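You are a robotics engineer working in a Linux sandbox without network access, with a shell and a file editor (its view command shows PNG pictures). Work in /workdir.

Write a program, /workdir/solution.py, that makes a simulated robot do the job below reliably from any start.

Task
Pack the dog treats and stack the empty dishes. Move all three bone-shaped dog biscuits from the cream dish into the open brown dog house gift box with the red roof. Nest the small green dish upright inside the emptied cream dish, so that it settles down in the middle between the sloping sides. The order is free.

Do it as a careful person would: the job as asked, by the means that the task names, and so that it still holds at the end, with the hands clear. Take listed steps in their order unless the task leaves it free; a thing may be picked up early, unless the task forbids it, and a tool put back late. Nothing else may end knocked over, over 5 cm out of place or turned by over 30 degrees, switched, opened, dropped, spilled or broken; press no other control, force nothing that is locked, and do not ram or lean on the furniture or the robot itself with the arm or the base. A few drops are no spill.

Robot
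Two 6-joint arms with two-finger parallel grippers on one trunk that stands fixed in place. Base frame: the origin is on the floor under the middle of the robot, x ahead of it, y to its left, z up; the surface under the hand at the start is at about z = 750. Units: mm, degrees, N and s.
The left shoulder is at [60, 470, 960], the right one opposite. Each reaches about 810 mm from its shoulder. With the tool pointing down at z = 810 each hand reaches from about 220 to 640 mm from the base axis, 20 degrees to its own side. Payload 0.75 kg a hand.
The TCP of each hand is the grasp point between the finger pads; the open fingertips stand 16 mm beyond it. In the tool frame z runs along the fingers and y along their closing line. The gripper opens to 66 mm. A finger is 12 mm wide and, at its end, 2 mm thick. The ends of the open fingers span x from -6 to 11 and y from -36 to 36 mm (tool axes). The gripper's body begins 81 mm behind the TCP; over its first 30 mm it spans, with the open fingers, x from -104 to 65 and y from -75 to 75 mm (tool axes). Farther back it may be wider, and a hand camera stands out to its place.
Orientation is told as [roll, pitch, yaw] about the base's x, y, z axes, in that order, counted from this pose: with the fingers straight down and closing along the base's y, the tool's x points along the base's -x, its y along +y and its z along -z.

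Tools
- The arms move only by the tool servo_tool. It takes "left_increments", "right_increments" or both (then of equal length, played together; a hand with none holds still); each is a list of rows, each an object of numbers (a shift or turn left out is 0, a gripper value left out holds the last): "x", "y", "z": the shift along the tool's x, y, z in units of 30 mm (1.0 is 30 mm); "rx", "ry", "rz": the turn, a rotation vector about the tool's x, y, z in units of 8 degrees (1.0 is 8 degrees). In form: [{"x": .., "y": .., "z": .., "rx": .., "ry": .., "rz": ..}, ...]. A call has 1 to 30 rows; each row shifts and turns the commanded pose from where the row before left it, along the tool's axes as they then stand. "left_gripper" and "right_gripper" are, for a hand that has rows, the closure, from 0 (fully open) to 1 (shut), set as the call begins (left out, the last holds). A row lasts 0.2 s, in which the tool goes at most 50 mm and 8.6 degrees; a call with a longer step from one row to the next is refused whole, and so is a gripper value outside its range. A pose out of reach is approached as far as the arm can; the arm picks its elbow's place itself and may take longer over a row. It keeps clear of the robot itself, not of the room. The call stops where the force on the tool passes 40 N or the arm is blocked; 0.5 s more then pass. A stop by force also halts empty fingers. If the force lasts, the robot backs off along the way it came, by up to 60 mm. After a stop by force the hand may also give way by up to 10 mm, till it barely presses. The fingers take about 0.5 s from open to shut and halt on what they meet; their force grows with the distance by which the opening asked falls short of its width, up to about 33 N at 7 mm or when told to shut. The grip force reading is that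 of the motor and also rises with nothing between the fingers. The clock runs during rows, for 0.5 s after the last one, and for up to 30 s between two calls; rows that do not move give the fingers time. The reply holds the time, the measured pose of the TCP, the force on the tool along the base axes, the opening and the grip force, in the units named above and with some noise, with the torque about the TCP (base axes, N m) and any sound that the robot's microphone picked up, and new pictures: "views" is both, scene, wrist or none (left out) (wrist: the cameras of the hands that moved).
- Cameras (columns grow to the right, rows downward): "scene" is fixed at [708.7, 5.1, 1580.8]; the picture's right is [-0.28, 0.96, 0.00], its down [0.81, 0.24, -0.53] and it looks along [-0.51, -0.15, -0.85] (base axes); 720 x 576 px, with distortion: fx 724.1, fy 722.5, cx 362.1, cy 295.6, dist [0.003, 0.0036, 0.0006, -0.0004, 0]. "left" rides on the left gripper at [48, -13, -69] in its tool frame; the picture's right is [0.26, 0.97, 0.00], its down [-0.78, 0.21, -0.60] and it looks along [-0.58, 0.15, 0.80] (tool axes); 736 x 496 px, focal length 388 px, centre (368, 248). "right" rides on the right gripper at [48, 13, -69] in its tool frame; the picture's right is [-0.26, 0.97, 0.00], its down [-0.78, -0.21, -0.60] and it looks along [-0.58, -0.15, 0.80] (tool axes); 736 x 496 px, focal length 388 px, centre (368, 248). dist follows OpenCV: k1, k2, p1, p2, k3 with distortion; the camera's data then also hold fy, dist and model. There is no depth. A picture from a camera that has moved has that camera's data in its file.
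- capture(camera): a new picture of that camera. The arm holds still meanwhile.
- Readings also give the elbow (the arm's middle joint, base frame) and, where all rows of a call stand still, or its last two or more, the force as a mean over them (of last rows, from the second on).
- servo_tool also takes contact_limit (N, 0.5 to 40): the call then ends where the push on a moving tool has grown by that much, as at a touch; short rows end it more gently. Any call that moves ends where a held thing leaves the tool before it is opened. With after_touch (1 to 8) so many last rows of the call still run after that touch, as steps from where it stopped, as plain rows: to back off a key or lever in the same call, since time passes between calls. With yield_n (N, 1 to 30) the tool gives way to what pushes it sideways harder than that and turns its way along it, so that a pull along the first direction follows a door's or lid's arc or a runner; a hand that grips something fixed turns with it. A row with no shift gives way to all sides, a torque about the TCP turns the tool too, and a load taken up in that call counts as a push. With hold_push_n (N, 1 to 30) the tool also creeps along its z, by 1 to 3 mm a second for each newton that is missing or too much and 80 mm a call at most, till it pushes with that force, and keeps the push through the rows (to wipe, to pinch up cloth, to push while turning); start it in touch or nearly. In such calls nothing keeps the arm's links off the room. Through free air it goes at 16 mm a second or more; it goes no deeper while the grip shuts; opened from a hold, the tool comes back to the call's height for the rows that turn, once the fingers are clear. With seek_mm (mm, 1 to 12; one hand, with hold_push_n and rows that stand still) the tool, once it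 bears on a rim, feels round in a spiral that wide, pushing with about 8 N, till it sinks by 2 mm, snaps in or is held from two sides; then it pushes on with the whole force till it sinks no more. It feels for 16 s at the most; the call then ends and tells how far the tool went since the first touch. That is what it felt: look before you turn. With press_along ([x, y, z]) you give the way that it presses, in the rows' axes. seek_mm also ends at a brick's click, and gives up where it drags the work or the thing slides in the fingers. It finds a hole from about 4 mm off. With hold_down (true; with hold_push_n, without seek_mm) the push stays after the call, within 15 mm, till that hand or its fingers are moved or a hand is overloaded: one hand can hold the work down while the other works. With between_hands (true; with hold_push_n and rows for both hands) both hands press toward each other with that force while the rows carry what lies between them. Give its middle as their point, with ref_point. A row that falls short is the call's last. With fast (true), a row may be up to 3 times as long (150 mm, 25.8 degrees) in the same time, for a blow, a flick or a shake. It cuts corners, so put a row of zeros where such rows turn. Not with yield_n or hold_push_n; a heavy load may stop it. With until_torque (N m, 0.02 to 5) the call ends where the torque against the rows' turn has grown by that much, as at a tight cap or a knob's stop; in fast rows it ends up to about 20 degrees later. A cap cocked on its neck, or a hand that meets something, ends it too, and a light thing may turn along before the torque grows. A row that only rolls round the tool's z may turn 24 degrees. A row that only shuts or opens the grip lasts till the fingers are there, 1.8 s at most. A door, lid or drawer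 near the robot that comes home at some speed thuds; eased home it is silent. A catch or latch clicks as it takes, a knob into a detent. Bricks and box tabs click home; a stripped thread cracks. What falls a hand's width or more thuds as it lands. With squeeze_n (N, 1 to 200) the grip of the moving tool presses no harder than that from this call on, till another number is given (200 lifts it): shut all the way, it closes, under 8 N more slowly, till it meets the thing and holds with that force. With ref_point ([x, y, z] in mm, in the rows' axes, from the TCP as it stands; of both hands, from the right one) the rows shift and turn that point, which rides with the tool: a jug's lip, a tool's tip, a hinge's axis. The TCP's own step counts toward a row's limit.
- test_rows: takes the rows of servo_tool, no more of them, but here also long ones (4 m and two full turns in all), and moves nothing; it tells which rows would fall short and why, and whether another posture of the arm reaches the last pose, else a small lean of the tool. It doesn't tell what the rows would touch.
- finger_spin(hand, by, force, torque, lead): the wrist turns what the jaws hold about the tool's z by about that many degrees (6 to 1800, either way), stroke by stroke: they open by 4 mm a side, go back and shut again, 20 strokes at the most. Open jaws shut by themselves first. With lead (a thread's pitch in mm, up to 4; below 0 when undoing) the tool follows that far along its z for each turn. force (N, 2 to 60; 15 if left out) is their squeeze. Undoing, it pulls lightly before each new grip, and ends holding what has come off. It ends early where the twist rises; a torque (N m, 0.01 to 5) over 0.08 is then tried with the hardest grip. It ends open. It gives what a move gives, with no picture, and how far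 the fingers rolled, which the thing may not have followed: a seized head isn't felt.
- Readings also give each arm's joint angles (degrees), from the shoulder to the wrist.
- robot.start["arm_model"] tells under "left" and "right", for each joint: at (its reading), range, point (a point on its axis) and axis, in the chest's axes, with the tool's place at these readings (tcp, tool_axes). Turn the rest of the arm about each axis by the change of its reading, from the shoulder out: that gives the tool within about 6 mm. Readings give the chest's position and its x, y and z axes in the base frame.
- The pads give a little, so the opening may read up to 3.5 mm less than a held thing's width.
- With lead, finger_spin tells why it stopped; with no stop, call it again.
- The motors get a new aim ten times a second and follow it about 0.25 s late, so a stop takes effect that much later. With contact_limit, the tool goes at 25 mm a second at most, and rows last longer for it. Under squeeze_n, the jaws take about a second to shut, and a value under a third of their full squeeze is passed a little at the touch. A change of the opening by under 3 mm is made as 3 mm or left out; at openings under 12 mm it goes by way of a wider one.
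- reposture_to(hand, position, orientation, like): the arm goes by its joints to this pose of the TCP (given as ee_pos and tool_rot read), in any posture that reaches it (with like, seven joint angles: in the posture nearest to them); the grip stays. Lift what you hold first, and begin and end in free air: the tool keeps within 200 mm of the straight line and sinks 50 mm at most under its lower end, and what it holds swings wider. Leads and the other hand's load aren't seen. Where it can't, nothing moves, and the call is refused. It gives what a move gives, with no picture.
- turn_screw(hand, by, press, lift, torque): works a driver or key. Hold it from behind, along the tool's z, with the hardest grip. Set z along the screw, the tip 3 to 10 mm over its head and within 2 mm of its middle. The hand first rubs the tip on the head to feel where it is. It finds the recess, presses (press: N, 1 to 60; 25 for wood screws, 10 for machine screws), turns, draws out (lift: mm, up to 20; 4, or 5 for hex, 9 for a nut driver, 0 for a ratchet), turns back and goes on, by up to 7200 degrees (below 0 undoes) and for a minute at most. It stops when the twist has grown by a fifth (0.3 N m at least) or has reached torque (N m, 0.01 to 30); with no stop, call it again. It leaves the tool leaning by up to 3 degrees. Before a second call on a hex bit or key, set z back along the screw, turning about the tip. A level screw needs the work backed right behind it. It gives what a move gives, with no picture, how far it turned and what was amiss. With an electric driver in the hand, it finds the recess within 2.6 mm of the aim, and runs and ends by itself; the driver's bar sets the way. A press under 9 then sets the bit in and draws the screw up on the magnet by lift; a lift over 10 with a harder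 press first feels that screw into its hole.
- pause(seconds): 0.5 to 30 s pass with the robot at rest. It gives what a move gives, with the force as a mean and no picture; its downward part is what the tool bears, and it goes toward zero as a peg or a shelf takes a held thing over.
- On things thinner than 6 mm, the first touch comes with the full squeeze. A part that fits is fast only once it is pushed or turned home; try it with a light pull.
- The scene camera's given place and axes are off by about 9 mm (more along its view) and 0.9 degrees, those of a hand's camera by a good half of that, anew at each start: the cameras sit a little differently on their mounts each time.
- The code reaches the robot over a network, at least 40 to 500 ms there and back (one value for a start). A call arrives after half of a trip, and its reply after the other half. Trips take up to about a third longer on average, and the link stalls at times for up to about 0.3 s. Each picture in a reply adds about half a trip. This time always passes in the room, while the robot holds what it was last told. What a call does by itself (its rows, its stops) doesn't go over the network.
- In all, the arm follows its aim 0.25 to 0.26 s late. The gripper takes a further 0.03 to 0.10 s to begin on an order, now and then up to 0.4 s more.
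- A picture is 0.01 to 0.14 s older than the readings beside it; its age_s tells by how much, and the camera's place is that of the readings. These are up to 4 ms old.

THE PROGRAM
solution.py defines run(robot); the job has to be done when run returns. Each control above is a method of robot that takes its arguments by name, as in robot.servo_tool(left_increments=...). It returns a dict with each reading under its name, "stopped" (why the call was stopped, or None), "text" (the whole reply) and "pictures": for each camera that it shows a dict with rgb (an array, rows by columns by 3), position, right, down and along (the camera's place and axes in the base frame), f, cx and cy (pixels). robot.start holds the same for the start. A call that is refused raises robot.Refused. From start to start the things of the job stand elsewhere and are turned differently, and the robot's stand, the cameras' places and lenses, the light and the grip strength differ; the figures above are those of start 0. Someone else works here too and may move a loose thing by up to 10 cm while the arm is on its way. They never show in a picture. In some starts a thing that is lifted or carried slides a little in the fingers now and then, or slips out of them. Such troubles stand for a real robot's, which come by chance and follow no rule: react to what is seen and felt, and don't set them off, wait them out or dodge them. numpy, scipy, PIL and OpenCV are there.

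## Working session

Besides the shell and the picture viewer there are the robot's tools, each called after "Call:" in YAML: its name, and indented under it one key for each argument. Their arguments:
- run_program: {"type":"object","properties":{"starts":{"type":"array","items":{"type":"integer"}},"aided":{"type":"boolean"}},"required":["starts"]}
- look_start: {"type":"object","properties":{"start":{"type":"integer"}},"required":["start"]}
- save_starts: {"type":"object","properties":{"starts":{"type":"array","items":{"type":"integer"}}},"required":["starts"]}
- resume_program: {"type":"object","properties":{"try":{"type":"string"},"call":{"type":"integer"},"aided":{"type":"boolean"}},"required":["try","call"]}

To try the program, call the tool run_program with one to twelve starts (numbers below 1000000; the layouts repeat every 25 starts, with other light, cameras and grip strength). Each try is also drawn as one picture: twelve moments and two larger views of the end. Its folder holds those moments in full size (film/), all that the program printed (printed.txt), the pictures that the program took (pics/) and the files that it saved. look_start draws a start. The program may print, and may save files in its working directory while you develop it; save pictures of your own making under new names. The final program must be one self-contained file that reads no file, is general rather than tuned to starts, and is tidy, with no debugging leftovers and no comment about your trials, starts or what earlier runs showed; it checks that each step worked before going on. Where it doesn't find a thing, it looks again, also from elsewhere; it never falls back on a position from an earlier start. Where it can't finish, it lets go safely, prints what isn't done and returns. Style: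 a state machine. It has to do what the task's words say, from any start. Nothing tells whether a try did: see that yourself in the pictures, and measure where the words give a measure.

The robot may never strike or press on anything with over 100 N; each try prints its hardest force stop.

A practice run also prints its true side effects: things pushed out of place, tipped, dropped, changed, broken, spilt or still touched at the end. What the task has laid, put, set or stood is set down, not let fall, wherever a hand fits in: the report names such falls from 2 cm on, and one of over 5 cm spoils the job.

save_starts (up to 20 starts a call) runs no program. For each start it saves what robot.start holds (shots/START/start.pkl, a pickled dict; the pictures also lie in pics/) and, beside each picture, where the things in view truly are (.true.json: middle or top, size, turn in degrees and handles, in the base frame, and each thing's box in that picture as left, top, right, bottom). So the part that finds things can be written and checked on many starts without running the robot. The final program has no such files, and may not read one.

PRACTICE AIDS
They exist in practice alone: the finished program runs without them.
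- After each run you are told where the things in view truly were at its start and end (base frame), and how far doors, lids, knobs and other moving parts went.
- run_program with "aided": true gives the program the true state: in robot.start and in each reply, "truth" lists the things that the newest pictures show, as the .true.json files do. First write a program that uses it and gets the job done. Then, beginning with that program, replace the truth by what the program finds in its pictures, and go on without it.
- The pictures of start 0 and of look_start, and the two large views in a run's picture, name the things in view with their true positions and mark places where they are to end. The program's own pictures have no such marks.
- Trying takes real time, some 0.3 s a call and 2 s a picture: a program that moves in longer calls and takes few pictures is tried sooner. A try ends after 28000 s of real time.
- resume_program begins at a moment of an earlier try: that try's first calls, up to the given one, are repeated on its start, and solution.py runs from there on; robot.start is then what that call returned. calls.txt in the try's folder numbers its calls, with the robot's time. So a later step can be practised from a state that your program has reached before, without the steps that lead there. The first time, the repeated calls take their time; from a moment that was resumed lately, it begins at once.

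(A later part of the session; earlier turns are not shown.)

```bash
cd /workdir && cat src/40_plan.py src/45_table.py
```

```text
# ---------------------------------------------------------------------------- planning

# The hand in the tool frame. Fingers: z, x from, x to, y from, y to (y counted from the pad).
FINGER = np.array([(-73, -27, 29, 6, 27), (-50, -27, 29, 6, 27), (-36, -22, 21, 4.8, 23),
                   (-24, -15, 17, 3.7, 19), (16, -2, 10, 0, 2)], float)
# Rail, body and camera: x from, x to, half width in y, z from, z to.
BLOCKS = ((-32, 32, 75, -112, -72), (-104, 65, 75, -200, -81), (34, 66, 32, -81, -55))
PAD_X, TIP_Z = 4.0, 16.0
# How the fingers lean, and how far they reach down, on the green dish's wall.
PINCH_LEAN, PINCH_DEPTH = 22.0, 18.0
# The front edge of the robot's own stand.
STAND = np.array([(x, y, 835.0) for x in (110, 155) for y in range(-600, 601, 30)])
# The hand and a biscuit travel this high over the table.
TRAVEL_HEIGHT = BOX.TOP + 20
# Above this cost a plan is not carried out.
TOO_COSTLY = 150.0

Plan = namedtuple("Plan", "cost pose opening")


def gap_to_hand(tools, opening, points, body_margin=0.0):
    """For each tool pose, the distance from the hand to the nearest of the points."""
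    x, y, z = np.moveaxis(apply(inverse(tools), points), -1, 0)
    y, pad = abs(y), np.reshape(opening, (-1, 1)) / 2
    left, right, inner, outer = (np.interp(z, FINGER[:, 0], each) for each in FINGER.T[1:])
    gap = gap_to_block(0.95 * np.maximum(left - x, x - right), np.maximum(pad + inner - y, 0.92 * (y - pad - outer)),
                       np.maximum(z - TIP_Z, FINGER[0, 0] - z))
    for left, right, half, back, front in BLOCKS:
        body = gap_to_block(np.maximum(left - x, x - right), y - half, np.maximum(back - z, z - front))
        gap = np.minimum(gap, body - body_margin)
    return gap.min(axis=-1)


def gap_to_load(tools, load, points):
    if load is None:
        return np.full(len(tools), np.inf)
    return load.shape.gap_to(apply(inverse(tools @ load.pose), points)).min(axis=-1)


def clearance(arm, tools, opening, points, body_margin=0.0):
    return np.minimum(gap_to_hand(tools, opening, points, body_margin), gap_to_load(tools, arm.load, points))


def lowest(tools, load=None, opening=FULLY_OPEN):
    """The height over the table of the lowest point of hand and load; with no opening, without the fingers."""
    corners = [np.array([(x, side * half, z) for *xs, half, _, z in BLOCKS for x in xs for side in (1, -1)])]
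    corners += [] if opening is None else Fingers(opening).both
    corners += [apply(load.pose, load.shape.solid[::5])] if load else []
    return apply(tools, np.concatenate(corners))[..., 2].min(axis=-1) - TABLE_Z


def nearby(points, pose, radius):
    return np.concatenate([points[apart(frame(points), pose) < radius], STAND[:1]])


def search(cost, starts, widths, rounds, size=64):
    """The cheapest parameters found by drawing ever more narrowly around each start."""
    random, best = np.random.default_rng(0), (np.inf, None)
    for middle in np.array(starts, float):
        spread = np.array(widths, float)
        for _ in range(rounds):
            tries = np.vstack([middle, middle + spread * random.standard_normal((size, len(middle)))])
            costs = cost(tries)
            best = min(best, (costs.min(), tries[costs.argmin()]), key=lambda entry: entry[0])
            elite = tries[np.argsort(costs)[:size // 7]]
            middle, spread = elite.mean(axis=0), 0.6 * elite.std(axis=0) + 0.4 * spread
    return best


def plan_pick(arm, biscuit, obstacles):
    """A grip on a biscuit, by its ends or else by its waist, with the fingertips just off what it lies on."""
    obstacles, spine = nearby(obstacles, biscuit, 260), axes(biscuit)[:, 0]
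    plans = []
    for closing, width, dislike in ((spine, BISCUIT.LENGTH, 0), (unit(np.cross(UP, spine)), 2 * BISCUIT.WAIST + 2, 25)):
        down = unit(closing * closing[2] - UP)
        for way in (closing, -closing):
            square = frame(place(biscuit), np.stack([np.cross(way, down), way, down], 1))

            def poses(tries):
                lean, x, y, _ = tries.T
                depth = (2.6 - 5 * abs(np.sin(np.radians(lean)))) / np.cos(np.radians(np.clip(lean, -60, 60)))
                return square @ frame(rotation=turn(y=lean)) @ frame(np.stack([x - PAD_X, y, depth - TIP_Z], 1))

            def cost(tries):
                tools, (lean, x, y, slack) = poses(tries), tries.T
                gap = np.min([gap_to_hand(backed(tools, back), width + slack, obstacles, 14) for back in (0, 12)], 0)
                return (dislike + arm.strain(tools) + arm.strain(backed(tools, 50))
                        + 0.03 * arm.wrist_travel(tools, arm.pose) + 0.04 * lean ** 2 + 3 * x ** 2 + 0.2 * y ** 2
                        + excess(4, gap) ** 2 + 30 * excess(0.5, gap) + 5 * excess(30, lowest(tools, opening=None))
                        + 0.1 * slack + 2 * excess(6, slack / 2 - abs(y)) ** 2)

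            if not plans or min(plan.cost for plan in plans) > dislike:
                least, found = search(cost, [(0, 0, 0, 12)], (14, 0.7, 1, 2), 8, 42)
                plans.append(Plan(least, poses(found[None])[0], width + found[3]))
    return min(plans, key=lambda plan: plan.cost)


def plan_release(arm, box, held, width, obstacles):
    """The lowest pose in the box's opening from which a held biscuit drops clear of the walls."""
    load, opening = Load(BISCUIT, held), width + 7
    obstacles, rims = nearby(obstacles, box, 260)[::2], apply(box, BOX.solid[BOX.solid[:, 2] > 30])
    grip = frame(-place(held))
    spin = -bearing(DOWN @ axes(held)[:, 0])
    way = apply(inverse(box), arm.linkage.shoulder)
    lean = np.degrees(np.arcsin(np.clip((length(way[:2]) - arm.STRETCH + 20) / 200, 0, 0.85)))
    lean = lean * unit(np.cross(UP, way))[:2]

    def poses(tries):
        rotation = turn(tries[:, 3], tries[:, 4]) @ turn(z=tries[:, 5]) @ DOWN
        return box @ frame(tries[:, :3], rotation) @ grip

    def cost(tries):
        tools = poses(tries)
        gap = np.min([np.minimum(gap_to_hand(backed(tools, back), opening, rims, 8),
                                 gap_to_load(backed(tools, back), load, rims) - 0.5) for back in (0, 14, 30)], axis=0)
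        x, y, z = np.moveaxis(apply(inverse(box) @ tools @ held, BISCUIT.solid), -1, 0)
        under_roof = np.maximum(-y, 0.7 * (BOX.RIDGE - y - z))
        inside = np.minimum(np.minimum(BOX.HALF_WIDTH - abs(x), y + BOX.HALF_DEPTH), under_roof).min(axis=-1)
        return (0.5 * tries[:, 2] + 0.1 * length(tries[:, 3:5]) + arm.strain(tools) + arm.strain(backed(tools, 60))
                + 14 * excess(5.5, gap) + 8 * excess(7, inside) + 5 * excess(34, z.min(axis=-1))
                + 3 * excess(15, gap_to_hand(tools, opening, obstacles))
                + 3 * excess(40, lowest(tools, opening=None)) + 0.015 * arm.wrist_travel(tools, arm.pose))

    starts = [(0, -15, 85, *lean, spin + flip) for flip in (0, 180)]
    least, found = search(cost, starts, (5, 5, 18, 12, 12, 8), 16)
    return Plan(least, poses(found[None])[0], opening)


def plan_pinch(arm, dish, nest, opening, obstacles):
    """The easiest grip on the green dish's wall, and the pose in which that grip holds it in the nest."""
    step = 8.0
    side, spin = np.meshgrid(np.arange(0, 360, step), (-90, 90))
    rims = frame((GREEN.radius - 0.8, 0, GREEN.height), turn(y=PINCH_LEAN) @ turn(z=spin.ravel()) @ DOWN)
    grips = frame(rotation=turn(z=side.ravel())) @ rims @ frame((-PAD_X, 0, PINCH_DEPTH - TIP_Z))
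    less_in_view = spin * arm.side > 0
    dish = dish @ frame(rotation=turn(z=-yaw_of(dish)))

    def costs_at(pose, opening=4):
        tools, near = pose @ grips, nearby(obstacles, pose, 260)
        gap = np.min([gap_to_hand(backed(tools, back), opening, near, 30) for back in (0, 25, 50)], axis=0)
        costs = (arm.strain(tools) + arm.strain(backed(tools, 60)) + 1.5 * excess(5, gap) + 6 * excess(-15, gap)
                 + 0.1 * abs(arm.linkage.joints(tools)[:, 3]) + 5 * excess(3, lowest(tools, opening=opening)))
        return costs.reshape(side.shape)

    way = shifted(line_between(dish, nest, 6)[1:-1], CREAM.height * UP)
    stations = [costs_at(dish, opening), *map(costs_at, way), costs_at(nest)]

    def totals(steps):
        """The cost of each grip if the dish is turned by so many steps on the way."""
        first, *between, last = (np.roll(costs, -round(steps * k / 5), axis=1) for k, costs in enumerate(stations))
        return (first + last + 0.5 * np.max(between, axis=0) + 0.6 * abs(steps) + 15 * less_in_view).ravel()

    steps = min(range(-12, 13), key=lambda steps: totals(steps).min())
    grip = grips[totals(steps).argmin()]
    return Plan(totals(steps).min(), dish @ grip, opening), nest @ frame(rotation=turn(z=step * steps)) @ grip


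def plan_look(arm, points, like, obstacles):
    """A pose at travelling height, turned about like another, whose camera has the points in free view."""
    middle, view = points.mean(axis=0), arm.view()
    lean, spin = np.reshape(np.meshgrid(np.arange(0, 56, 5.0), np.arange(0, 360, 20.0)), (2, -1))
    rotations = turn(z=bearing(middle - arm.linkage.shoulder)) @ turn(y=-lean) @ turn(z=spin) @ DOWN
    rotations = np.concatenate([rotations, axes(like)[None]])
    pixels = np.array([(u, v) for u in range(130, 611, 80) for v in (95, 130, 170)], float)
    sights = view.rays(pixels) @ axes(arm.pose)
    offsets = np.concatenate([place(arm.mount) + distance * sights for distance in (210, 260, 330)])
    tools = (frame(middle, rotations)[:, None] @ frame(-offsets)).reshape(-1, 4, 4)
    costs = (arm.strain(tools) + 0.25 * length(turn_between(like, tools)) + 0.15 * length(place(tools) - middle)
             + 3 * excess(TRAVEL_HEIGHT, lowest(tools, arm.load)))
    tools, costs = (each[np.argsort(costs)[:1200]] for each in (tools, costs))
    eyes = place(tools @ arm.mount)
    slant = np.degrees(np.arccos(unit(eyes - middle)[:, 2]))
    shown = view.shows(view.project(apply(arm.pose @ inverse(tools), points)))
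    costs += 150 * (1 - shown.mean(axis=1)) + 0.6 * excess(slant, 25) + 3 * excess(STAND[:, 0].max() + 40, eyes[:, 0])
    costs += 3 * excess(30, clearance(arm, tools, FULLY_OPEN, obstacles[::4]))
    return arm.within_reach(tools[costs.argmin()])


def plan_way(arm, goal, obstacles):
    """A way up, across and down that keeps the travelling height and stays clear of the obstacles."""
    for height in TRAVEL_HEIGHT + np.arange(0, 160, 20):
        first, second = (arm.within_reach(shifted(pose, excess(height, lowest(pose, arm.load)) * UP))
                         for pose in (arm.pose, goal))
        over = arm.joint_way(first, second)
        if lowest(over, arm.load).min() > TRAVEL_HEIGHT - 8 and clearance(arm, over, FULLY_OPEN, obstacles).min() > 15:
            break
    return np.concatenate([line_between(arm.pose, first), over, line_between(second, goal)])


def plan_low_way(arm, start, goal, obstacles):
    """The straight way for a held thing, bent sideways as far as is needed to pass the obstacles."""
    held = line_between(start @ arm.load.pose, goal @ arm.load.pose, 40)
    aside = np.sin(np.linspace(0, np.pi, 40))[:, None] * unit(np.cross(UP, place(held[-1]) - place(held[0])))
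    bends = np.arange(-140, 141, 20)
    ways = [shifted(held, bend * aside) @ inverse(arm.load.pose) for bend in bends]
    costs = [np.mean(arm.strain(way) + excess(20, clearance(arm, way, arm.opening, obstacles, 5)) ** 2)
             for way in ways]
    return ways[np.argmin(costs + 0.1 * abs(bends))]


# ---------------------------------------------------------------------------- what is where

WORK_MIDDLE, WORK_RADIUS, BISCUIT_RADIUS = np.array([450.0, -40.0, TABLE_Z]), 430.0, 320.0


class Table:
    """The poses of the things as last seen, and what the fixed camera adds to them."""

    def __init__(self, robot):
        self.robot = robot
        self.things, self.biscuits = {}, []
        self.dismissed = []
        self.cast = colour_cast(robot.start["pictures"]["scene"])
        self.shift, self.aligned = np.zeros(3), False

    def obstacles(self, *left_out):
        solids = [apply(pose, shape.solid) for shape, pose in self.things.items() if shape not in left_out]
        return np.concatenate([STAND] + solids)

    def dish_under(self, pose, dishes=(GREEN, CREAM)):
        inside = (dish for dish in dishes if dish in self.things and apart(self.things[dish], pose) < dish.radius - 6)
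        return next(inside, None)

    def floor_under(self, pose, dishes=(GREEN, CREAM)):
        dish = self.dish_under(pose, dishes)
        return place(self.things[dish])[2] + dish.floor if dish else TABLE_Z

    def dishes_apart(self, green):
        return apart(green, self.things[CREAM]) if CREAM in self.things else np.inf

    def may_lean(self, shape, pose):
        """Whether this is the green dish, at a place where it would rest on the cream dish's side."""
        return shape is GREEN and 10 < self.dishes_apart(pose) < GREEN.radius + CREAM.radius - 5

    def standing(self, view, dish, seen):
        """The pose of a dish that is seen there and stands level on what is under it."""
        pose = upright(*(apply(seen, dish.height * UP) - dish.height * UP))
        return view.slid_to(pose, self.floor_under(pose, [CREAM] if dish is GREEN else []))

    def free_spot(self, near, radius):
        """The nearest place on the table at which a thing of that radius is clear of the others."""
        spots = frame(level_grid(place(near), 140, TABLE_Z, 10).reshape(-1, 3))
        others = np.array([*self.things.values(), *frame(STAND)])
        gap = apart(spots[:, None], others).min(axis=1) - radius - CREAM.radius
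        return spots[np.argmin(apart(spots, near) + 20 * excess(10, gap))]

    # -- the fixed camera

    def scene(self, reply=None):
        picture = (reply or self.robot.capture(camera="scene"))["pictures"]["scene"]
        return View(picture, shifted(camera_pose(picture), self.shift), self.cast)

    def align(self, view, shape):
        """Shift the fixed camera so that it agrees with what a hand has just seen of a thing."""
        found = find(view, shape, place(self.things[shape]), 45, (15, 15, 12, 0.5, 0.5, 15))
        if found and found[0].support > 0.8 and found[0].shown > 0.8:
            correction = place(self.things[shape]) - place(found[0].pose)
            self.shift, self.aligned = self.shift + correction, True
            view.pose = shifted(view.pose, correction)

    def watch(self, view, shapes):
        """Take over from the fixed camera the things that are new or that have been moved."""
        height_doubt, limit = (3, 20) if self.aligned else (12, 45)
        for shape in shapes:
            found = find(view, shape, WORK_MIDDLE, WORK_RADIUS, (15, 15, height_doubt, 0.5, 0.5, 15))
            seen = next((each for each in found if not self.is_dismissed(shape, each.pose)), None)
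            known = self.things.get(shape)
            if seen and (known is None or seen.support > 0.75 and differs(shape, known, seen.pose, limit)):
                self.things[shape] = upright(*place(seen.pose)[:2], yaw=yaw_of(seen.pose))

    def survey(self):
        view = self.scene()
        self.watch(view, (BOX, CREAM, GREEN))
        found = self.find_biscuits(view, WORK_MIDDLE, BISCUIT_RADIUS)
        self.biscuits = [pose for pose in found if not self.is_dismissed(BISCUIT, pose)]

    def is_dismissed(self, shape, pose):
        """Whether a hand has looked for such a thing at that place in vain."""
        return any(other is shape and apart(pose, at) < 15 for other, at in self.dismissed)

    # -- biscuits

    def find_biscuits(self, view, near, radius, height_doubt=1.0):
        """The biscuits outside the box that a picture shows, lying flat, aslant or on edge."""
        if BOX in self.things:
            view.hide(apply(self.things[BOX], BOX.corners), border=4)
        sightings = []
        for guess in BISCUIT.guesses(view, near, radius):
            guess = view.slid_to(guess, self.floor_under(guess) + BISCUIT.THICKNESS / 2)
            best = fit(view, BISCUIT, guess, (5, 5, height_doubt, 0.3, 0.3, 15), BISCUIT.REACH)
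            if best.support < 0.85:
                for other in (guess, guess @ frame((0, 0, 4), turn(x=90))):
                    loose = fit(view, BISCUIT, shifted(other, 3 * UP), (5, 5, 5, 12, 12, 15), BISCUIT.REACH)
                    best = max(best, loose._replace(support=loose.support - 0.1), key=merit)
            sightings.append(best)
        return [each.pose for each in distinct(view, BISCUIT, sightings)]

    def forget_biscuits(self, around, radius):
        self.biscuits = [pose for pose in self.biscuits if apart(pose, around) > radius]

    def update_biscuits(self, view, around, radius):
        """Replace the known biscuits around a pose by those that the picture shows there."""
        found = self.find_biscuits(view, place(around), radius)
        self.forget_biscuits(around, radius)
        self.biscuits = found + [pose for pose in self.biscuits if all(apart(pose, other) > 14 for other in found)]
        return found


def differs(shape, first, second, limit):
    return apart(first, second) > limit or shape is BOX and length(turn_between(first, second)) > 0.7 * limit
```

```bash
cd /workdir && cat src/48_hand.py src/50_job.py
```

```text
# ---------------------------------------------------------------------------- the hands at work

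class Hand(Arm):
    """An arm among the things on the table: it looks at them, closes in on them and holds them."""

    def __init__(self, robot, hand, table):
        super().__init__(robot, hand)
        self.table, self.things = table, table.things
        self.plan = self.way_out = None

    # -- getting about

    def travel(self, goal, run_in=0.0, **options):
        """Go over the things to a pose, the last run_in along the fingers."""
        before = self.within_reach(backed(goal, run_in))
        way = np.concatenate([plan_way(self, before, self.table.obstacles()), line_between(before, goal)])
        self.follow(way, 90 if self.load or run_in else 140, **options)

    def park(self):
        if apart(self.pose, self.home) > 20:
            self.travel(self.home)

    def at_height(self, pose, height):
        """The pose, raised or lowered till the load is that high over the table."""
        bottom = apply(pose @ self.load.pose, self.load.shape.solid)[:, 2].min()
        return shifted(pose, (TABLE_Z + height - bottom) * UP)

    def level_over(self, spot, height, like):
        """The pose, turned about like another, that holds the dish level at a height over a spot."""
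        turns = np.arange(-60, 61, 4)
        dishes = frame((*place(spot)[:2], TABLE_Z), turn(z=yaw_of(like @ self.load.pose) + turns))
        low = dishes @ inverse(self.load.pose)
        strain = np.maximum(self.strain(low), self.strain(shifted(low, 45 * UP)))
        gap = gap_to_hand(low, self.opening, self.table.obstacles(CREAM))
        return shifted(low[np.argmin(excess(strain, 12) + 2 * excess(25, gap) + 0.4 * abs(turns))], height * UP)

    def carry_to(self, spot, height, like, **options):
        """Bring the dish to a height, and then level over a spot."""
        start = self.at_height(self.pose, height)
        across = plan_low_way(self, start, self.level_over(spot, height, like), self.table.obstacles(CREAM))
        self.follow(np.concatenate([line_between(self.pose, start), across]), 50, **options)

    def advance(self, standoff, speed=50, **options):
        """Join the line along which the fingers come to the planned pose, and follow it to a standoff."""
        goal = self.plan.pose
        bend = backed(goal, 0.35 * standoff - 0.65 * place(inverse(goal) @ self.pose)[2])
        self.follow(lines_through(self.pose, bend, backed(goal, standoff)), speed, **options)

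    def arrive(self):
        """The last stretch, in two parts so that the second mends the first's error."""
        self.advance(11)
        self.advance(0, 25)

    def withdraw(self, **options):
        way_out, self.way_out = self.way_out, None
        if way_out is not None:
            self.follow(line_between(self.pose, way_out), 50, **options)

    def close_in(self, thing, relocate, *standoffs):
        """Stop at each standoff before the planned pose, and let the plan follow the thing as seen from there."""
        relative, opening = inverse(thing) @ self.plan.pose, None if self.load else self.plan.opening
        self.travel(backed(self.plan.pose, standoffs[0]), 30, look="wrist", opening=opening)
        for standoff in standoffs:
            for looks in range(3):
                if length(place(self.pose) - place(backed(self.plan.pose, standoff))) > 6:
                    self.advance(standoff, look="wrist")
                elif looks:
                    break
                thing = relocate(thing)
                self.plan = self.plan._replace(pose=thing @ relative)
                self.way_out = backed(self.plan.pose, standoffs[0])
        return thing

    # -- looking

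    def look_at(self, points, like=None, look="wrist"):
        self.travel(plan_look(self, points, self.pose if like is None else like, self.table.obstacles()), look=look)

    def spot(self, shape, near, radius=140):
        """Find the box or a dish in the newest picture and note its pose; gives the sighting, or None."""
        view, table = self.view(), self.table
        tilt = 4.0 if not self.levelled else 10.0 if table.may_lean(shape, near) else 1.5
        found = find(view, shape, place(near), radius, (15, 15, 8, tilt, tilt, 15))
        if not found:
            return None
        seen = found[0].pose
        if shape is BOX:
            self.things[BOX], self.levelled = self.level_by(seen), True
        else:
            self.things[shape] = seen if table.may_lean(shape, seen) else table.standing(view, shape, seen)
        return found[0]

    def inspect(self, shape, like=None):
        """Look at the box or a dish from above, till it is seen whole or where it was expected."""
        table = self.table
        for _ in range(3):
            expected = self.things[shape]
            self.look_at(apply(expected, shape.landmarks), like, look="both")
            seen, scene = self.spot(shape, expected), table.scene(self.reply)
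            if seen:
                table.align(scene, shape)
            table.watch(scene, [each for each in self.things if not (seen and each is shape)])
            if seen and (seen.shown > 0.9 or apart(expected, self.things[shape]) < 25):
                return self.things[shape]
            if self.things[shape] is expected:
                break
        table.dismissed.append((shape, self.things.pop(shape)))
        raise Lost(f"the {shape.name} is not where it was expected", expected)

    def relocate(self, shape, expected, tilt=1.5):
        """The pose of the box or a dish in the newest picture, taken from close by."""
        seen = find_again(self.view(), shape, expected, (6, 6, 3, tilt, tilt, 3), ring(10, 0, 6))
        if seen is None or differs(shape, expected, seen, 25):
            raise Setback(f"the {shape.name} is no longer where it was")
        self.things[shape] = seen
        return seen

    def relocate_biscuit(self, expected):
        found = self.table.find_biscuits(self.view(), place(expected), 12, height_doubt=4.0)
        seen = min(found, key=lambda pose: apart(pose, expected), default=None)
        if seen is None or apart(seen, expected) > 10:
            raise Setback("the biscuit is no longer where it was")
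        return BISCUIT.nearest_twin(seen, expected)

    # -- holding

    def grip(self, shape, pose, squeeze):
        self.send(rests=7, opening=0, squeeze_n=squeeze)
        self.load = Load(shape, inverse(self.plan.pose) @ pose)
        self.things.pop(shape, None)

    def let_go(self, opening):
        self.forget_load()
        self.send(rests=4, opening=opening)

    def forget_load(self):
        """The held thing is taken to lie where it was last held."""
        if self.load.shape is GREEN:
            self.things[GREEN] = upright(*place(self.pose @ self.load.pose)[:2])
        self.load = None

    def has_lost_load(self):
        return "left the tool" in (self.reply["stopped"] or "") or self.opening < self.load.shape.LEAST_OPENING

    def measure_load(self):
        """See how the held thing sits in the fingers, in which it may have slid; False if it isn't seen there."""
        shape, held = self.load
        slides = shape.REACH * np.array([[0.8], [1.6], [2.4]]) * axes(self.pose)[:, 2]
        seen = find_again(self.view(with_load=True), shape, self.pose @ held, (4, 4, 4, 7, 7, 7), slides)
        if seen is not None:
            self.load = Load(shape, inverse(self.pose) @ seen)
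        return seen is not None

    def pinch_depth(self):
        """How far below the held dish's rim the fingertips reach."""
        return GREEN.height - apply(inverse(self.load.pose), (PAD_X, 0, TIP_Z))[2]

    def set_down(self, goal):
        """Lower the load straight to a pose in which it rests, open the fingers and draw them out."""
        self.way_out = self.pose
        try:
            self.follow(line_between(self.pose, shifted(goal, 10 * UP)), 40)
            self.follow(line_between(self.pose, goal), 20)
        except Setback:
            if self.has_lost_load() or length(place(self.pose) - place(goal)) > 15:
                raise
        self.way_out = backed(self.pose, 45)
        self.let_go(self.opening + 8)
        self.withdraw()


# ---------------------------------------------------------------------------- the job

BISCUIT_COUNT, BISCUIT_SQUEEZE, FULL_SQUEEZE = 3, 12, 200
# The green dish is carried low over the table, and lifted just over the cream dish's rim.
CARRY_HEIGHT, CROSSING_HEIGHT = 24.0, CREAM.height + 9
# A thing is set down by aiming this far below what it is to stand on.
PRESS = 1.5
# Places that the hands look at when something is missing.
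SEARCH_PLACES = [upright(x, y) for x in (290, 420, 550) for y in (-320, -190, -60, 70, 200)]


class Job:
    """The state machine. Each state is a method that returns the next state, or None at the end."""

    STEPS_ALLOWED, SETBACKS_ALLOWED, STEPS_TO_GIVE_UP = 160, 16, 10

    def __init__(self, robot):
        self.robot, self.table = robot, Table(robot)
        self.things = self.table.things
        self.hands = [Hand(robot, hand, self.table) for hand in ("right", "left")]
        self.hand = self.hands[0]
        self.target = self.nest_pose = self.nested = None
        self.packed = self.nestings = 0
        self.unsearched, self.giving_up = list(SEARCH_PLACES), False

    def run(self):
        state, steps_left, setbacks = self.survey, self.STEPS_ALLOWED, 0
        while state and steps_left:
            try:
                state = state()
            except (Setback, self.robot.Refused) as setback:
                print(f"Setback: {setback}")
                if isinstance(setback, Lost):
                    self.search_from(setback.last_seen)
                state, setbacks = self.recover, setbacks + 1
            steps_left -= 1
            if state and not self.giving_up and (not steps_left or setbacks > self.SETBACKS_ALLOWED):
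                state, steps_left, self.giving_up = self.recover, self.STEPS_TO_GIVE_UP, True
        self.report()

    def report(self):
        missing = max(BISCUIT_COUNT - self.packed, len(self.table.biscuits))
        if self.table.biscuits:
            print(f"Not done: {missing} of the biscuits still to be packed.")
        elif missing:
            print(f"Not confirmed: {missing} of the biscuits not seen to go into the box, and not found outside it.")
        if not self.is_nested():
            print("Not done: the green dish is not nested in the cream dish.")
        elif not missing:
            print("Done: the biscuits are in the box and the green dish is nested in the cream dish.")

    def is_nested(self):
        """Whether the dishes have been seen nested, and not been seen elsewhere since."""
        return self.nested is not None and all(self.things.get(dish) is pose for dish, pose in self.nested.items())

    def search_from(self, pose):
        self.unsearched = sorted(SEARCH_PLACES, key=lambda other: apart(other, pose))

    def use(self, hand):
        if hand is not self.hand:
            self.hand.park()
            self.hand = hand
        return hand

    def preference(self, hand):
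        return 15 if hand is self.hand and hand.levelled else 0

    # -- finding out what to do

    def survey(self):
        """Get the hands out of the way and see what is where."""
        self.hand.park()
        for hand in self.hands:
            hand.park()
        self.table.survey()
        return self.choose

    def choose(self):
        if self.giving_up:
            return None
        if self.unsearched and (len(self.things) < 3 or self.packed < BISCUIT_COUNT and not self.table.biscuits):
            return self.search
        if self.table.biscuits and BOX in self.things:
            return self.reach_biscuit
        if any(self.table.dish_under(pose) for pose in self.table.biscuits):
            return None
        if GREEN in self.things and CREAM in self.things and not self.is_nested():
            return self.check_dishes
        return self.survey if apart(self.hand.pose, self.hand.home) > 20 else None

    def search(self):
        """Look for what is missing at the next place, with the nearer hand's camera."""
        at = self.unsearched.pop(0)
        hand = self.use(min(self.hands, key=lambda hand: apart(hand.home, at) - 15 * self.preference(hand)))
        hand.look_at(place(at) + ring(85, 0, 12))
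        for shape in (BOX, CREAM, GREEN):
            if shape not in self.things:
                hand.spot(shape, at)
        self.table.update_biscuits(hand.view(), at, 110)
        return self.choose

    # -- the biscuits

    def plan_packing(self, hand, biscuit):
        pick = plan_pick(hand, biscuit, self.table.obstacles())
        held = inverse(pick.pose) @ biscuit
        return pick, plan_release(hand, self.things[BOX], held, BISCUIT.width_along(held), self.table.obstacles(BOX))

    def reach_biscuit(self):
        table, expected = self.table, self.table.biscuits[0]
        plans = {hand: self.plan_packing(hand, expected) for hand in self.hands}
        hand = self.use(min(plans, key=lambda hand: sum(plan.cost for plan in plans[hand]) - self.preference(hand)))
        pick, release = plans[hand]
        if release.cost > TOO_COSTLY:
            raise Setback("the box is out of reach")
        around, dish = expected, table.dish_under(expected)
        if dish:
            table.forget_biscuits(self.things[dish], dish.radius + 20)
        if not hand.levelled:
            hand.inspect(BOX, release.pose)
        if dish:
            around = hand.inspect(dish, pick.pose)
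        else:
            hand.look_at(place(expected) + ring(50, 0, 12), pick.pose)
        found = table.update_biscuits(hand.view(), around, 80)
        if not found:
            table.dismissed.append((BISCUIT, expected))
            raise Lost("there is no biscuit where one was expected", expected)

        def plan_for(biscuit):
            others = [apply(other, BISCUIT.solid) for other in found if other is not biscuit]
            return plan_pick(hand, biscuit, np.concatenate([table.obstacles(), *others])), biscuit

        hand.plan, biscuit = min(map(plan_for, found), key=lambda option: option[0].cost)
        if hand.plan.cost > TOO_COSTLY:
            raise Setback("there is no safe grip on the biscuit")
        self.target = hand.close_in(biscuit, hand.relocate_biscuit, 45)
        table.forget_biscuits(biscuit, 1)
        return self.take_biscuit

    def take_biscuit(self):
        hand = self.hand
        hand.arrive()
        hand.grip(BISCUIT, self.target, BISCUIT_SQUEEZE)
        hand.withdraw(look="wrist")
        if hand.has_lost_load():
            raise Setback("the fingers closed on nothing")
        if not hand.measure_load() and abs(hand.opening - BISCUIT.width_along(hand.load.pose)) > 5:
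            return self.put_down
        return self.reach_box

    def find_box(self):
        self.hand.inspect(BOX)
        self.hand.measure_load()
        return self.reach_box

    def reach_box(self):
        hand, held = self.hand, self.hand.load.pose
        hand.plan = plan_release(hand, self.things[BOX], held, hand.opening + 1.5, self.table.obstacles(BOX))
        if hand.plan.cost > TOO_COSTLY:
            return self.put_down

        def relocate(expected):
            hand.measure_load()
            if length(apply(hand.load.pose, BISCUIT.solid) - apply(held, BISCUIT.solid)).max() > 4.5:
                raise Setback("the biscuit has slid in the fingers")
            return hand.relocate(BOX, expected)

        over_roof = (BOX.TOP + 12 - lowest(hand.plan.pose, hand.load)) / -hand.plan.pose[2, 2]
        hand.close_in(self.things[BOX], relocate, np.clip(over_roof, 45, 110), 22)
        return self.release_biscuit

    def release_biscuit(self):
        hand = self.hand
        hand.arrive()
        if hand.has_lost_load():
            raise Setback("the biscuit has slipped out")
        hand.let_go(hand.plan.opening)
        self.search_from(self.things[BOX])
        hand.withdraw(look="wrist")
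        hand.relocate(BOX, self.things[BOX])
        self.packed += 1
        return self.choose if self.table.biscuits else self.survey

    # -- the dishes

    def plan_nesting(self, hand):
        green = self.things[GREEN]
        nest = upright(*place(self.things[CREAM])[:2], TABLE_Z + CREAM.floor)
        opening = 24 if apart(green, nest) > GREEN.radius + CREAM.radius else 14
        return plan_pinch(hand, green, nest, opening, self.table.obstacles(GREEN))

    def check_dishes(self):
        """See whether the green dish sits in the middle of the cream dish, or else whether that is empty."""
        plans = {hand: self.plan_nesting(hand) for hand in self.hands}
        hand = self.use(min(plans, key=lambda hand: plans[hand][0].cost - self.preference(hand)))
        if not hand.levelled and BOX in self.things:
            hand.inspect(BOX)
        cream = hand.inspect(CREAM, plans[hand][1])
        if hand.spot(GREEN, cream, 30) and apart(self.things[GREEN], cream) < min(3 + 1.5 * self.nestings, 9):
            self.nested = {dish: self.things[dish] for dish in (GREEN, CREAM)}
            return self.survey
        return self.choose if self.table.update_biscuits(hand.view(), cream, 45) else self.reach_dish

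    def reach_dish(self):
        hand = self.hand
        green = hand.inspect(GREEN, self.plan_nesting(hand)[0].pose)
        hand.plan, self.nest_pose = self.plan_nesting(hand)
        if hand.plan.cost > TOO_COSTLY:
            raise Setback("there is no safe grip on the green dish")
        tilt = 5.0 if self.table.may_lean(GREEN, green) else 1.5
        self.target = hand.close_in(green, lambda expected: hand.relocate(GREEN, expected, tilt), 45)
        return self.take_dish

    def take_dish(self):
        hand = self.hand
        hand.arrive()
        hand.grip(GREEN, self.target, FULL_SQUEEZE)
        if not self.table.may_lean(GREEN, self.target):
            hand.rise += self.table.floor_under(self.target, [CREAM]) - place(self.target)[2]
        hand.way_out = hand.at_height(hand.pose, max(CARRY_HEIGHT, lowest(hand.pose, hand.load) + 8))
        hand.withdraw(look="wrist")
        self.check_dish_grip()
        return self.carry_dish

    def check_dish_grip(self):
        hand = self.hand
        if not hand.measure_load():
            raise Setback("the green dish is not in the fingers")
        if hand.pinch_depth() < 7:
            raise Setback("the green dish has slid too far in the fingers")

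    def carry_dish(self):
        """Bring the green dish up to the side of the cream dish, and see that this still stands there."""
        hand, table, cream = self.hand, self.table, self.things[CREAM]
        goal = hand.level_over(cream, CARRY_HEIGHT, self.nest_pose)
        way = plan_low_way(hand, hand.pose, goal, table.obstacles(CREAM))
        way = way[:np.argmax(apart(way @ hand.load.pose, cream) < GREEN.radius + CREAM.radius + 14)]
        if len(way) < 2:
            return self.centre_dish
        hand.follow(way, 60, look="both")
        self.target = hand.pose @ hand.load.pose
        table.watch(table.scene(hand.reply), (BOX, CREAM))
        self.check_dish_grip()
        return self.centre_dish if self.things[CREAM] is cream else self.carry_dish

    def centre_dish(self):
        """Lift the green dish over the rim and hold it above the middle."""
        hand, table = self.hand, self.table
        for _ in range(3):
            hand.carry_to(self.things[CREAM], CROSSING_HEIGHT, self.nest_pose, look="both")
            if not hand.measure_load():
                raise Setback("the green dish is not in the fingers")
            table.watch(table.scene(hand.reply), [CREAM])
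            self.things[CREAM] = table.standing(hand.view(), CREAM, hand.relocate(CREAM, self.things[CREAM], 0.5))
            if apart(hand.pose @ hand.load.pose, self.things[CREAM]) < 5:
                break
        return self.set_dish

    def set_dish(self):
        self.hand.set_down(self.hand.level_over(self.things[CREAM], CREAM.floor - PRESS, self.hand.pose))
        self.nestings += 1
        return self.check_dishes

    # -- after a setback

    def recover(self):
        """Get clear of whatever the hand was at, and go on with what it holds or else from the start."""
        hand = self.hand
        if hand.load and hand.has_lost_load():
            self.search_from(hand.pose)
            self.table.dismissed.clear()
            hand.forget_load()
        hand.withdraw()
        if hand.load is None:
            return self.survey
        if hand.load.shape is BISCUIT and BOX in self.things and not self.giving_up:
            return self.find_box
        return self.put_down

    def put_down(self):
        """Set the load on a free part of the table, near the last place at which it was safe."""
        hand, table = self.hand, self.table
        if hand.load.shape is GREEN:
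            spot = table.free_spot(self.target, GREEN.radius)
            if apart(hand.pose @ hand.load.pose, spot) > 10:
                hand.carry_to(spot, CROSSING_HEIGHT, hand.plan.pose)
            goal = hand.level_over(spot, -PRESS, hand.pose)
        else:
            spot = table.free_spot(self.target, BISCUIT.LENGTH)
            goal = hand.at_height(spot @ frame(rotation=DOWN), -PRESS)
            hand.travel(shifted(goal, 40 * UP))
        hand.set_down(goal)
        table.dismissed.clear()
        self.search_from(spot)
        return self.survey


def run(robot):
    Job(robot).run()
```

```bash
cd /workdir && ls dev runs && cat build.sh && cat dev/debug_tail.py && cat dev/t_rim.py && cat dev/t_held.py && cat dev/sets.py && cat dev/ed.py
```

```text
dev:
arm0.py
around.sh
cal_b.py
cal_d.py
cal_f.py
cal_j.py
cal_p.py
data.py
debug_tail.py
dish.sh
e1.py
e2.py
e3.py
e4.py
ed.py
exp_base.py
kin.py
lib.py
mont.py
mounts.pkl
sets.py
show.py
stats.py
t_force.py
t_held.py
t_plan.py
t_rim.py
t_scene.py
t_show.py
t_tmp.py
util.py
v0.py
x1.py
x2.py

runs:
003_start0
004_start0
005_start0
006_start11
006_start7
006_start8
007_start0
008_start0
009_start3
010_start0
010_start3
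011_start100
011_start106
011_start109
011_start111
011_start115
011_start122
012_start101
012_start102
012_start104
012_start105
012_start110
012_start112
012_start113
012_start114
012_start116
012_start117
012_start118
012_start119
#!/bin/sh
cd /workdir
cat src/*.py > solution.py
[ "$1" = dev ] && cat dev/debug_tail.py >> solution.py
[ -n "$2" ] && cat "$2" >> solution.py
python3 -c "import ast;ast.parse(open('solution.py').read())" && wc -l solution.py


# ---- development logging
import pickle, time, traceback
np.set_printoptions(precision=1, suppress=True, linewidth=200)
LOG = []; TXT = []; CALLS = [0]; CUR = {}
_print = print
def say(*a): TXT.append(' '.join(str(x) for x in a))
def print(*a):
    say('!!', *a); _print(f'[{CALLS[0]}]', *[str(x)[:110] for x in a])
class Spy:
    def __init__(s, r): s.r = r; s.start = r.start; s.Refused = r.Refused; s.last = {}
    def __getattr__(s, n):
        def call(**k):
            o = getattr(s.r, n)(**k); CALLS[0] += 1
            t = o['text'].lower()
            if o['stopped'] or 'sound' in t or 'thud' in t: say('   TEXT', o['stopped'], [l for l in o['text'].split('\n') if 'sound' in l.lower() or 'thud' in l])
            if o.get('truth'):
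                now = {}
                for t in o['truth']:
                    if t['name'] in ('dog biscuit', 'dog house gift box', 'bead dish', 'treat dish'): now.setdefault(t['name'][:9], []).append((*t['centre'], t.get('yaw'), t.get('tilt')))
                new = {k: v for k, v in now.items() if s.last.get(k) != v}; s.last.update(now)
                if new: say('   truth', new)
            return o
        return call
def _state(name):
    f = getattr(Job, name)
    def g(s): say('##', name); return f(s)
    setattr(Job, name, g)
for _n in 'survey search reach_biscuit take_biscuit find_box reach_box release_biscuit check_dishes reach_dish take_dish carry_dish centre_dish set_dish recover put_down'.split():
    if hasattr(Job, _n): _state(_n)
_follow = Arm.follow
def follow(s, way, speed, **k):
    q0 = s.linkage.joints(s.reading)
    try: _follow(s, way, speed, **k)
    finally:
        q = s.linkage.joints(s.reading)
        say(f'[{CALLS[0]}] t={s.reply["time_s"]:.0f} {s.hand[0]} to', place(way[-1]), 'err', place(s.pose) - place(way[-1]), 'rot', length(turn_between(s.pose, way[-1])).round(1), 'q', q.round(), 'F', np.array(s.reply[s.hand + '_wrist_force']).round(), 'op', s.opening, s.reply[s.hand + '_grasp_force'])
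        LOG.append(dict(kind='move', call=CALLS[0], hand=s.hand, way=s.linkage.joints(s.as_read(way)), q0=q0, q=q, aim=s.linkage.joints(s.aim), stopped=s.reply['stopped'], load=s.load and s.load.shape is GREEN, err=place(s.pose) - place(way[-1]), F=s.reply[s.hand + '_wrist_force'], speed=speed))
Arm.follow = follow
_view = View.__init__
def vinit(s, picture, pose, cast):
    _view(s, picture, pose, cast); s.key = (int(np.asarray(picture['rgb'])[::7, ::7].astype(np.int64).sum())); s.cast = cast; s.call = CALLS[0]; s.scene = picture['rgb'].shape[0] > 520
View.__init__ = vinit
_fit = fit
NAMES = {BOX: 'BOX', CREAM: 'CREAM', GREEN: 'GREEN', BISCUIT: 'BISCUIT'}
FREE = {}
def fit(view, shape, guess, spread, reach, pivot=None):
    r = _fit(view, shape, guess, spread, reach, pivot)
    if shape in NAMES:
        free = None if view.scene else FREE.setdefault((view.key, int(view.free.sum())), np.packbits(view.free))
        LOG.append(dict(kind='fit', key=view.key, call=view.call, scene=view.scene, cast=view.cast, view=view.pose.copy(), name=NAMES[shape], guess=guess, pose=r.pose, support=r.support, shown=r.shown, spread=spread, reach=reach, free=free, tool=CUR['job'].hand.pose if 'job' in CUR else None))
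    return r
def _tell(tag, shape, r, guess=None):
    say(f'      {tag} {NAMES[shape]} {place(r.pose)}', '' if guess is None else f'd {place(r.pose) - place(guess)}', f'yaw {yaw_of(r.pose):.1f} tilt {tilt_of(r.pose):.1f} sup {r.support:.2f} shown {r.shown:.2f}')
_distinct = distinct
def distinct(view, shape, sightings):
    k = _distinct(view, shape, sightings)
    if not view.scene or shape is BISCUIT:
        for r in k: _tell('scene' if view.scene else 'found', shape, r)
        if not k and sightings: _tell('NONE; best', shape, max(sightings, key=merit))
    return k
_again = find_again
def find_again(view, shape, expected, spread, shifts):
    n = len(LOG); p = _again(view, shape, expected, spread, shifts)
    b = max((Sighting(l['pose'], l['support'], l['shown']) for l in LOG[n:]), key=merit)
    _tell(('again' if p is not None else 'AGAIN FAILED') + f' x{len(LOG) - n}', shape, b, expected); return p
_level = Arm.level_by
def level_by(s, seen):
    r = _level(s, seen); say('      level: skew', Rotation.from_matrix(s.skew).as_rotvec(degrees=True), 'rise', round(s.rise, 1), '->', place(r)); return r
Arm.level_by = level_by
_ml = Hand.measure_load
def ml(s):
    r = _ml(s); say('      load', r, place(s.load.pose), 'z', axes(s.load.pose)[:, 2] * 57.3, f'depth {s.pinch_depth():.1f}' if s.load.shape is GREEN else ''); return r
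Hand.measure_load = ml
_ci = Hand.close_in
def ci(s, thing, rel, *so):
    say(f'   plan cost {s.plan.cost:.0f} at', place(s.plan.pose), 'lean', round(180 - tilt_of(s.plan.pose)), 'opening', round(s.plan.opening), 'standoffs', np.array(so)); return _ci(s, thing, rel, *so)
Hand.close_in = ci
_watch = Table.watch
def watch(s, view, shapes):
    before = dict(s.things); _watch(s, view, shapes)
    for k, p in s.things.items():
        if before.get(k) is not p: say('      watch', NAMES[k], place(p), f'{yaw_of(p):.0f}', 'was', place(before[k]) if k in before else None)
Table.watch = watch
def dump():
    pickle.dump(LOG, open('log.pkl', 'wb')); open('log.txt', 'w').write('\n'.join(TXT) + '\n')
def run(robot):
    t0 = time.time()
    try:
        CUR['job'] = Job(Spy(robot)); CUR['job'].run()
    except Exception:
        say(traceback.format_exc()); _print(traceback.format_exc()[-900:])
    _print('calls', CALLS[0], 'real s', round(time.time() - t0), 'cpu s', round(time.process_time()))
    dump()
from dev.show import *
from dev.sets import collect
import copy,os
S=pickle.load(open('/tmp/sets.pkl','rb'))
if 'over' not in S:
    S['over']=[l for l in collect(['011','012'],lambda l:l['name']=='GREEN' and l['spread'][0]==15) if l['support']>.5]
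    S['overc']=[l for l in collect(['011','012'],lambda l:l['name']=='CREAM' and l['spread'][0]==15) if l['support']>.5]
    pickle.dump(S,open('/tmp/sets.pkl','wb'))
class RimDish(Dish):
    def outline(s,view,pose):
        ways=ring(1.0,0.0,140);eye=apply(inverse(pose),place(view.pose))
        far=((ways-0.25*UP)*(eye-ways*s.radius-s.height*UP)).sum(axis=1)<0
        pts=ways*np.where(far,s.radius,s.radius-s.inset)[:,None]+s.height*UP
        n=across(view,pose,pts,np.cross(ways,UP))
        return pts,n,np.where(far,s.colour,'')
def rim(d,inset):
    r=copy.copy(d);r.__class__=RimDish;r.inset=inset;return r
if __name__=='__main__':
  for key,D in (('near',GREEN),('over',GREEN),('overc',CREAM),('cream',CREAM)):
    out=[]
    for l in S[key]:
        v=view_of(l,l['file']);r=[]
        for sh in (D,rim(D,1.0),rim(D,0.0)):
            a=fit(v,sh,l['guess'],l['spread'],7);r.append([a.support,tilt_of(a.pose),place(a.pose)[2],*place(v.slid_to(a.pose,place(l['pose'])[2]))[:2]])
        out.append(r)
    out=np.array(out);print(key,len(out))
    for k,n in enumerate(('hull','rim1','rim0')):
        d=length(out[:,k,3:]-out[:,0,3:])
        print('  ',n,'sup pct',np.percentile(out[:,k,0]*100,[0,5,20,50]),'tilt',np.percentile(out[:,k,1],[50,90,100]),'dz',np.percentile(out[:,k,2]-out[:,0,2],[0,10,50,90,100]),'dxy',np.percentile(d,[50,90,100]))
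from dev.show import *
S=pickle.load(open('/tmp/sets.pkl','rb'))
class Rim:
    def __init__(s,near=43.5,far=44.5,col='green'): s.near,s.far,s.col=near,far,col
    def outline(s,view,pose):
        ways=ring(1.0,0.0,140);eye=apply(inverse(pose),place(view.pose))
        far=((ways-0.15*UP)*(eye-ways*44.5-29*UP)).sum(axis=1)<0
        pts=ways*np.where(far,s.far,s.near)[:,None]+29*UP
        n=across(view,pose,pts,np.cross(UP,ways))
        out=view.project(apply(pose,pts+ways))-view.project(apply(pose,pts))
        n*=np.sign((n*out).sum(axis=1,keepdims=True))
        return pts,n,np.where(far,s.col,'')
def nominal(side,lean=22,depth=18):
    return inverse(frame((43.7,0,29),turn(y=lean)@turn(z=90*side)@DOWN)@frame((-PAD_X,0,depth-TIP_Z)))
def desc(h):
    z=axes(h)[:,2];c=apply(h,29*UP);r=unit(np.cross(z,np.cross((PAD_X,0,-2)-c,z)));rim=c+43.7*r
    return f'x{c[0]:5.1f} y{rim[1]:5.1f} d{16-rim[2]:5.1f} l{np.degrees(np.arctan2(abs(z[1]),-z[2])):5.1f} p{np.degrees(z[0]):5.1f}'
if __name__=='__main__':
  last=None
  for l in S['held']:
    v=view_of(l,l['file']);tool=l['tool'];old=inverse(tool)@l['pose']
    side=[s for s in(1,-1) if place(nominal(s))[1]*place(old)[1]>0][0]
    g=tool@nominal(side);piv=tool@frame((PAD_X,0,-2))
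    a=fit(v,Rim(),g,(4,4,4,7,7,7),7,piv);b=fit(v,Rim(),g,(0.4,0.15,4,2,7,0.4),7,piv)
    t=l['truth'].get('bead dish',[(0,0,0,0,0)])[0]
    if l['run']!=last: print(l['run']);last=l['run']
    print(f"{l['call']:3d} dz{place(tool)[2]-t[2]:3.0f} |old d{GREEN.height-apply(inverse(old),(PAD_X,0,16))[2]:5.1f} {l['support']*100:3.0f}|",desc(inverse(tool)@a.pose),f'{a.support*100:3.0f}|',desc(inverse(tool)@b.pose),f'{b.support*100:3.0f} tilt {tilt_of(b.pose):.0f}/{t[4]}')
"""collect logged close-up fits"""
from dev.show import *
import re
def truth_by_call(run):
    out={};cur={}
    for l in open(run+'/log.txt'):
        if l.startswith('   truth'): cur={**cur,**eval(l[9:])}
        m=re.match(r'\[(\d+)\]',l)
        if m: out[int(m[1])]=dict(cur)
    return out
def collect(prefixes,pred):
    rows=[]
    for pre in prefixes:
        for run in sorted(glob.glob(f'runs/{pre}*')):
            L=[l for l in pickle.load(open(run+'/log.pkl','rb')) if l['kind']=='fit' and not l['scene'] and pred(l)]
            if not L: continue
            P=pics(run);T=truth_by_call(run)
            for c in sorted({l['call'] for l in L}):
                ls=[l for l in L if l['call']==c];b=max(ls,key=lambda l:l['support']*np.sqrt(l['shown']))
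                rows.append(dict(b,guess=ls[0]['guess'],run=run[5:],file=P[b['key']],truth=T.get(c,{})))
    return rows
if __name__=='__main__':
    pre=sys.argv[1:]
    S=dict(held=collect(pre,lambda l:l['name']=='GREEN' and l['spread'][3]==7),near=collect(pre,lambda l:l['name']=='GREEN' and l['spread'][0]==6),
           cream=collect(pre,lambda l:l['name']=='CREAM' and l['spread'][0]==6),hover=collect(pre,lambda l:l['name']=='BISCUIT' and l['spread'][2]==4 and l['spread'][0]==5))
    pickle.dump(S,open('/tmp/sets.pkl','wb'));print({k:len(v) for k,v in S.items()})
def sub(f,a,b):
    f='/workdir/src/'+[x for x in __import__('os').listdir('/workdir/src') if x.startswith(str(f))][0]
    s=open(f).read(); assert s.count(a)==1,(f,s.count(a),a); open(f,'w').write(s.replace(a,b))
```

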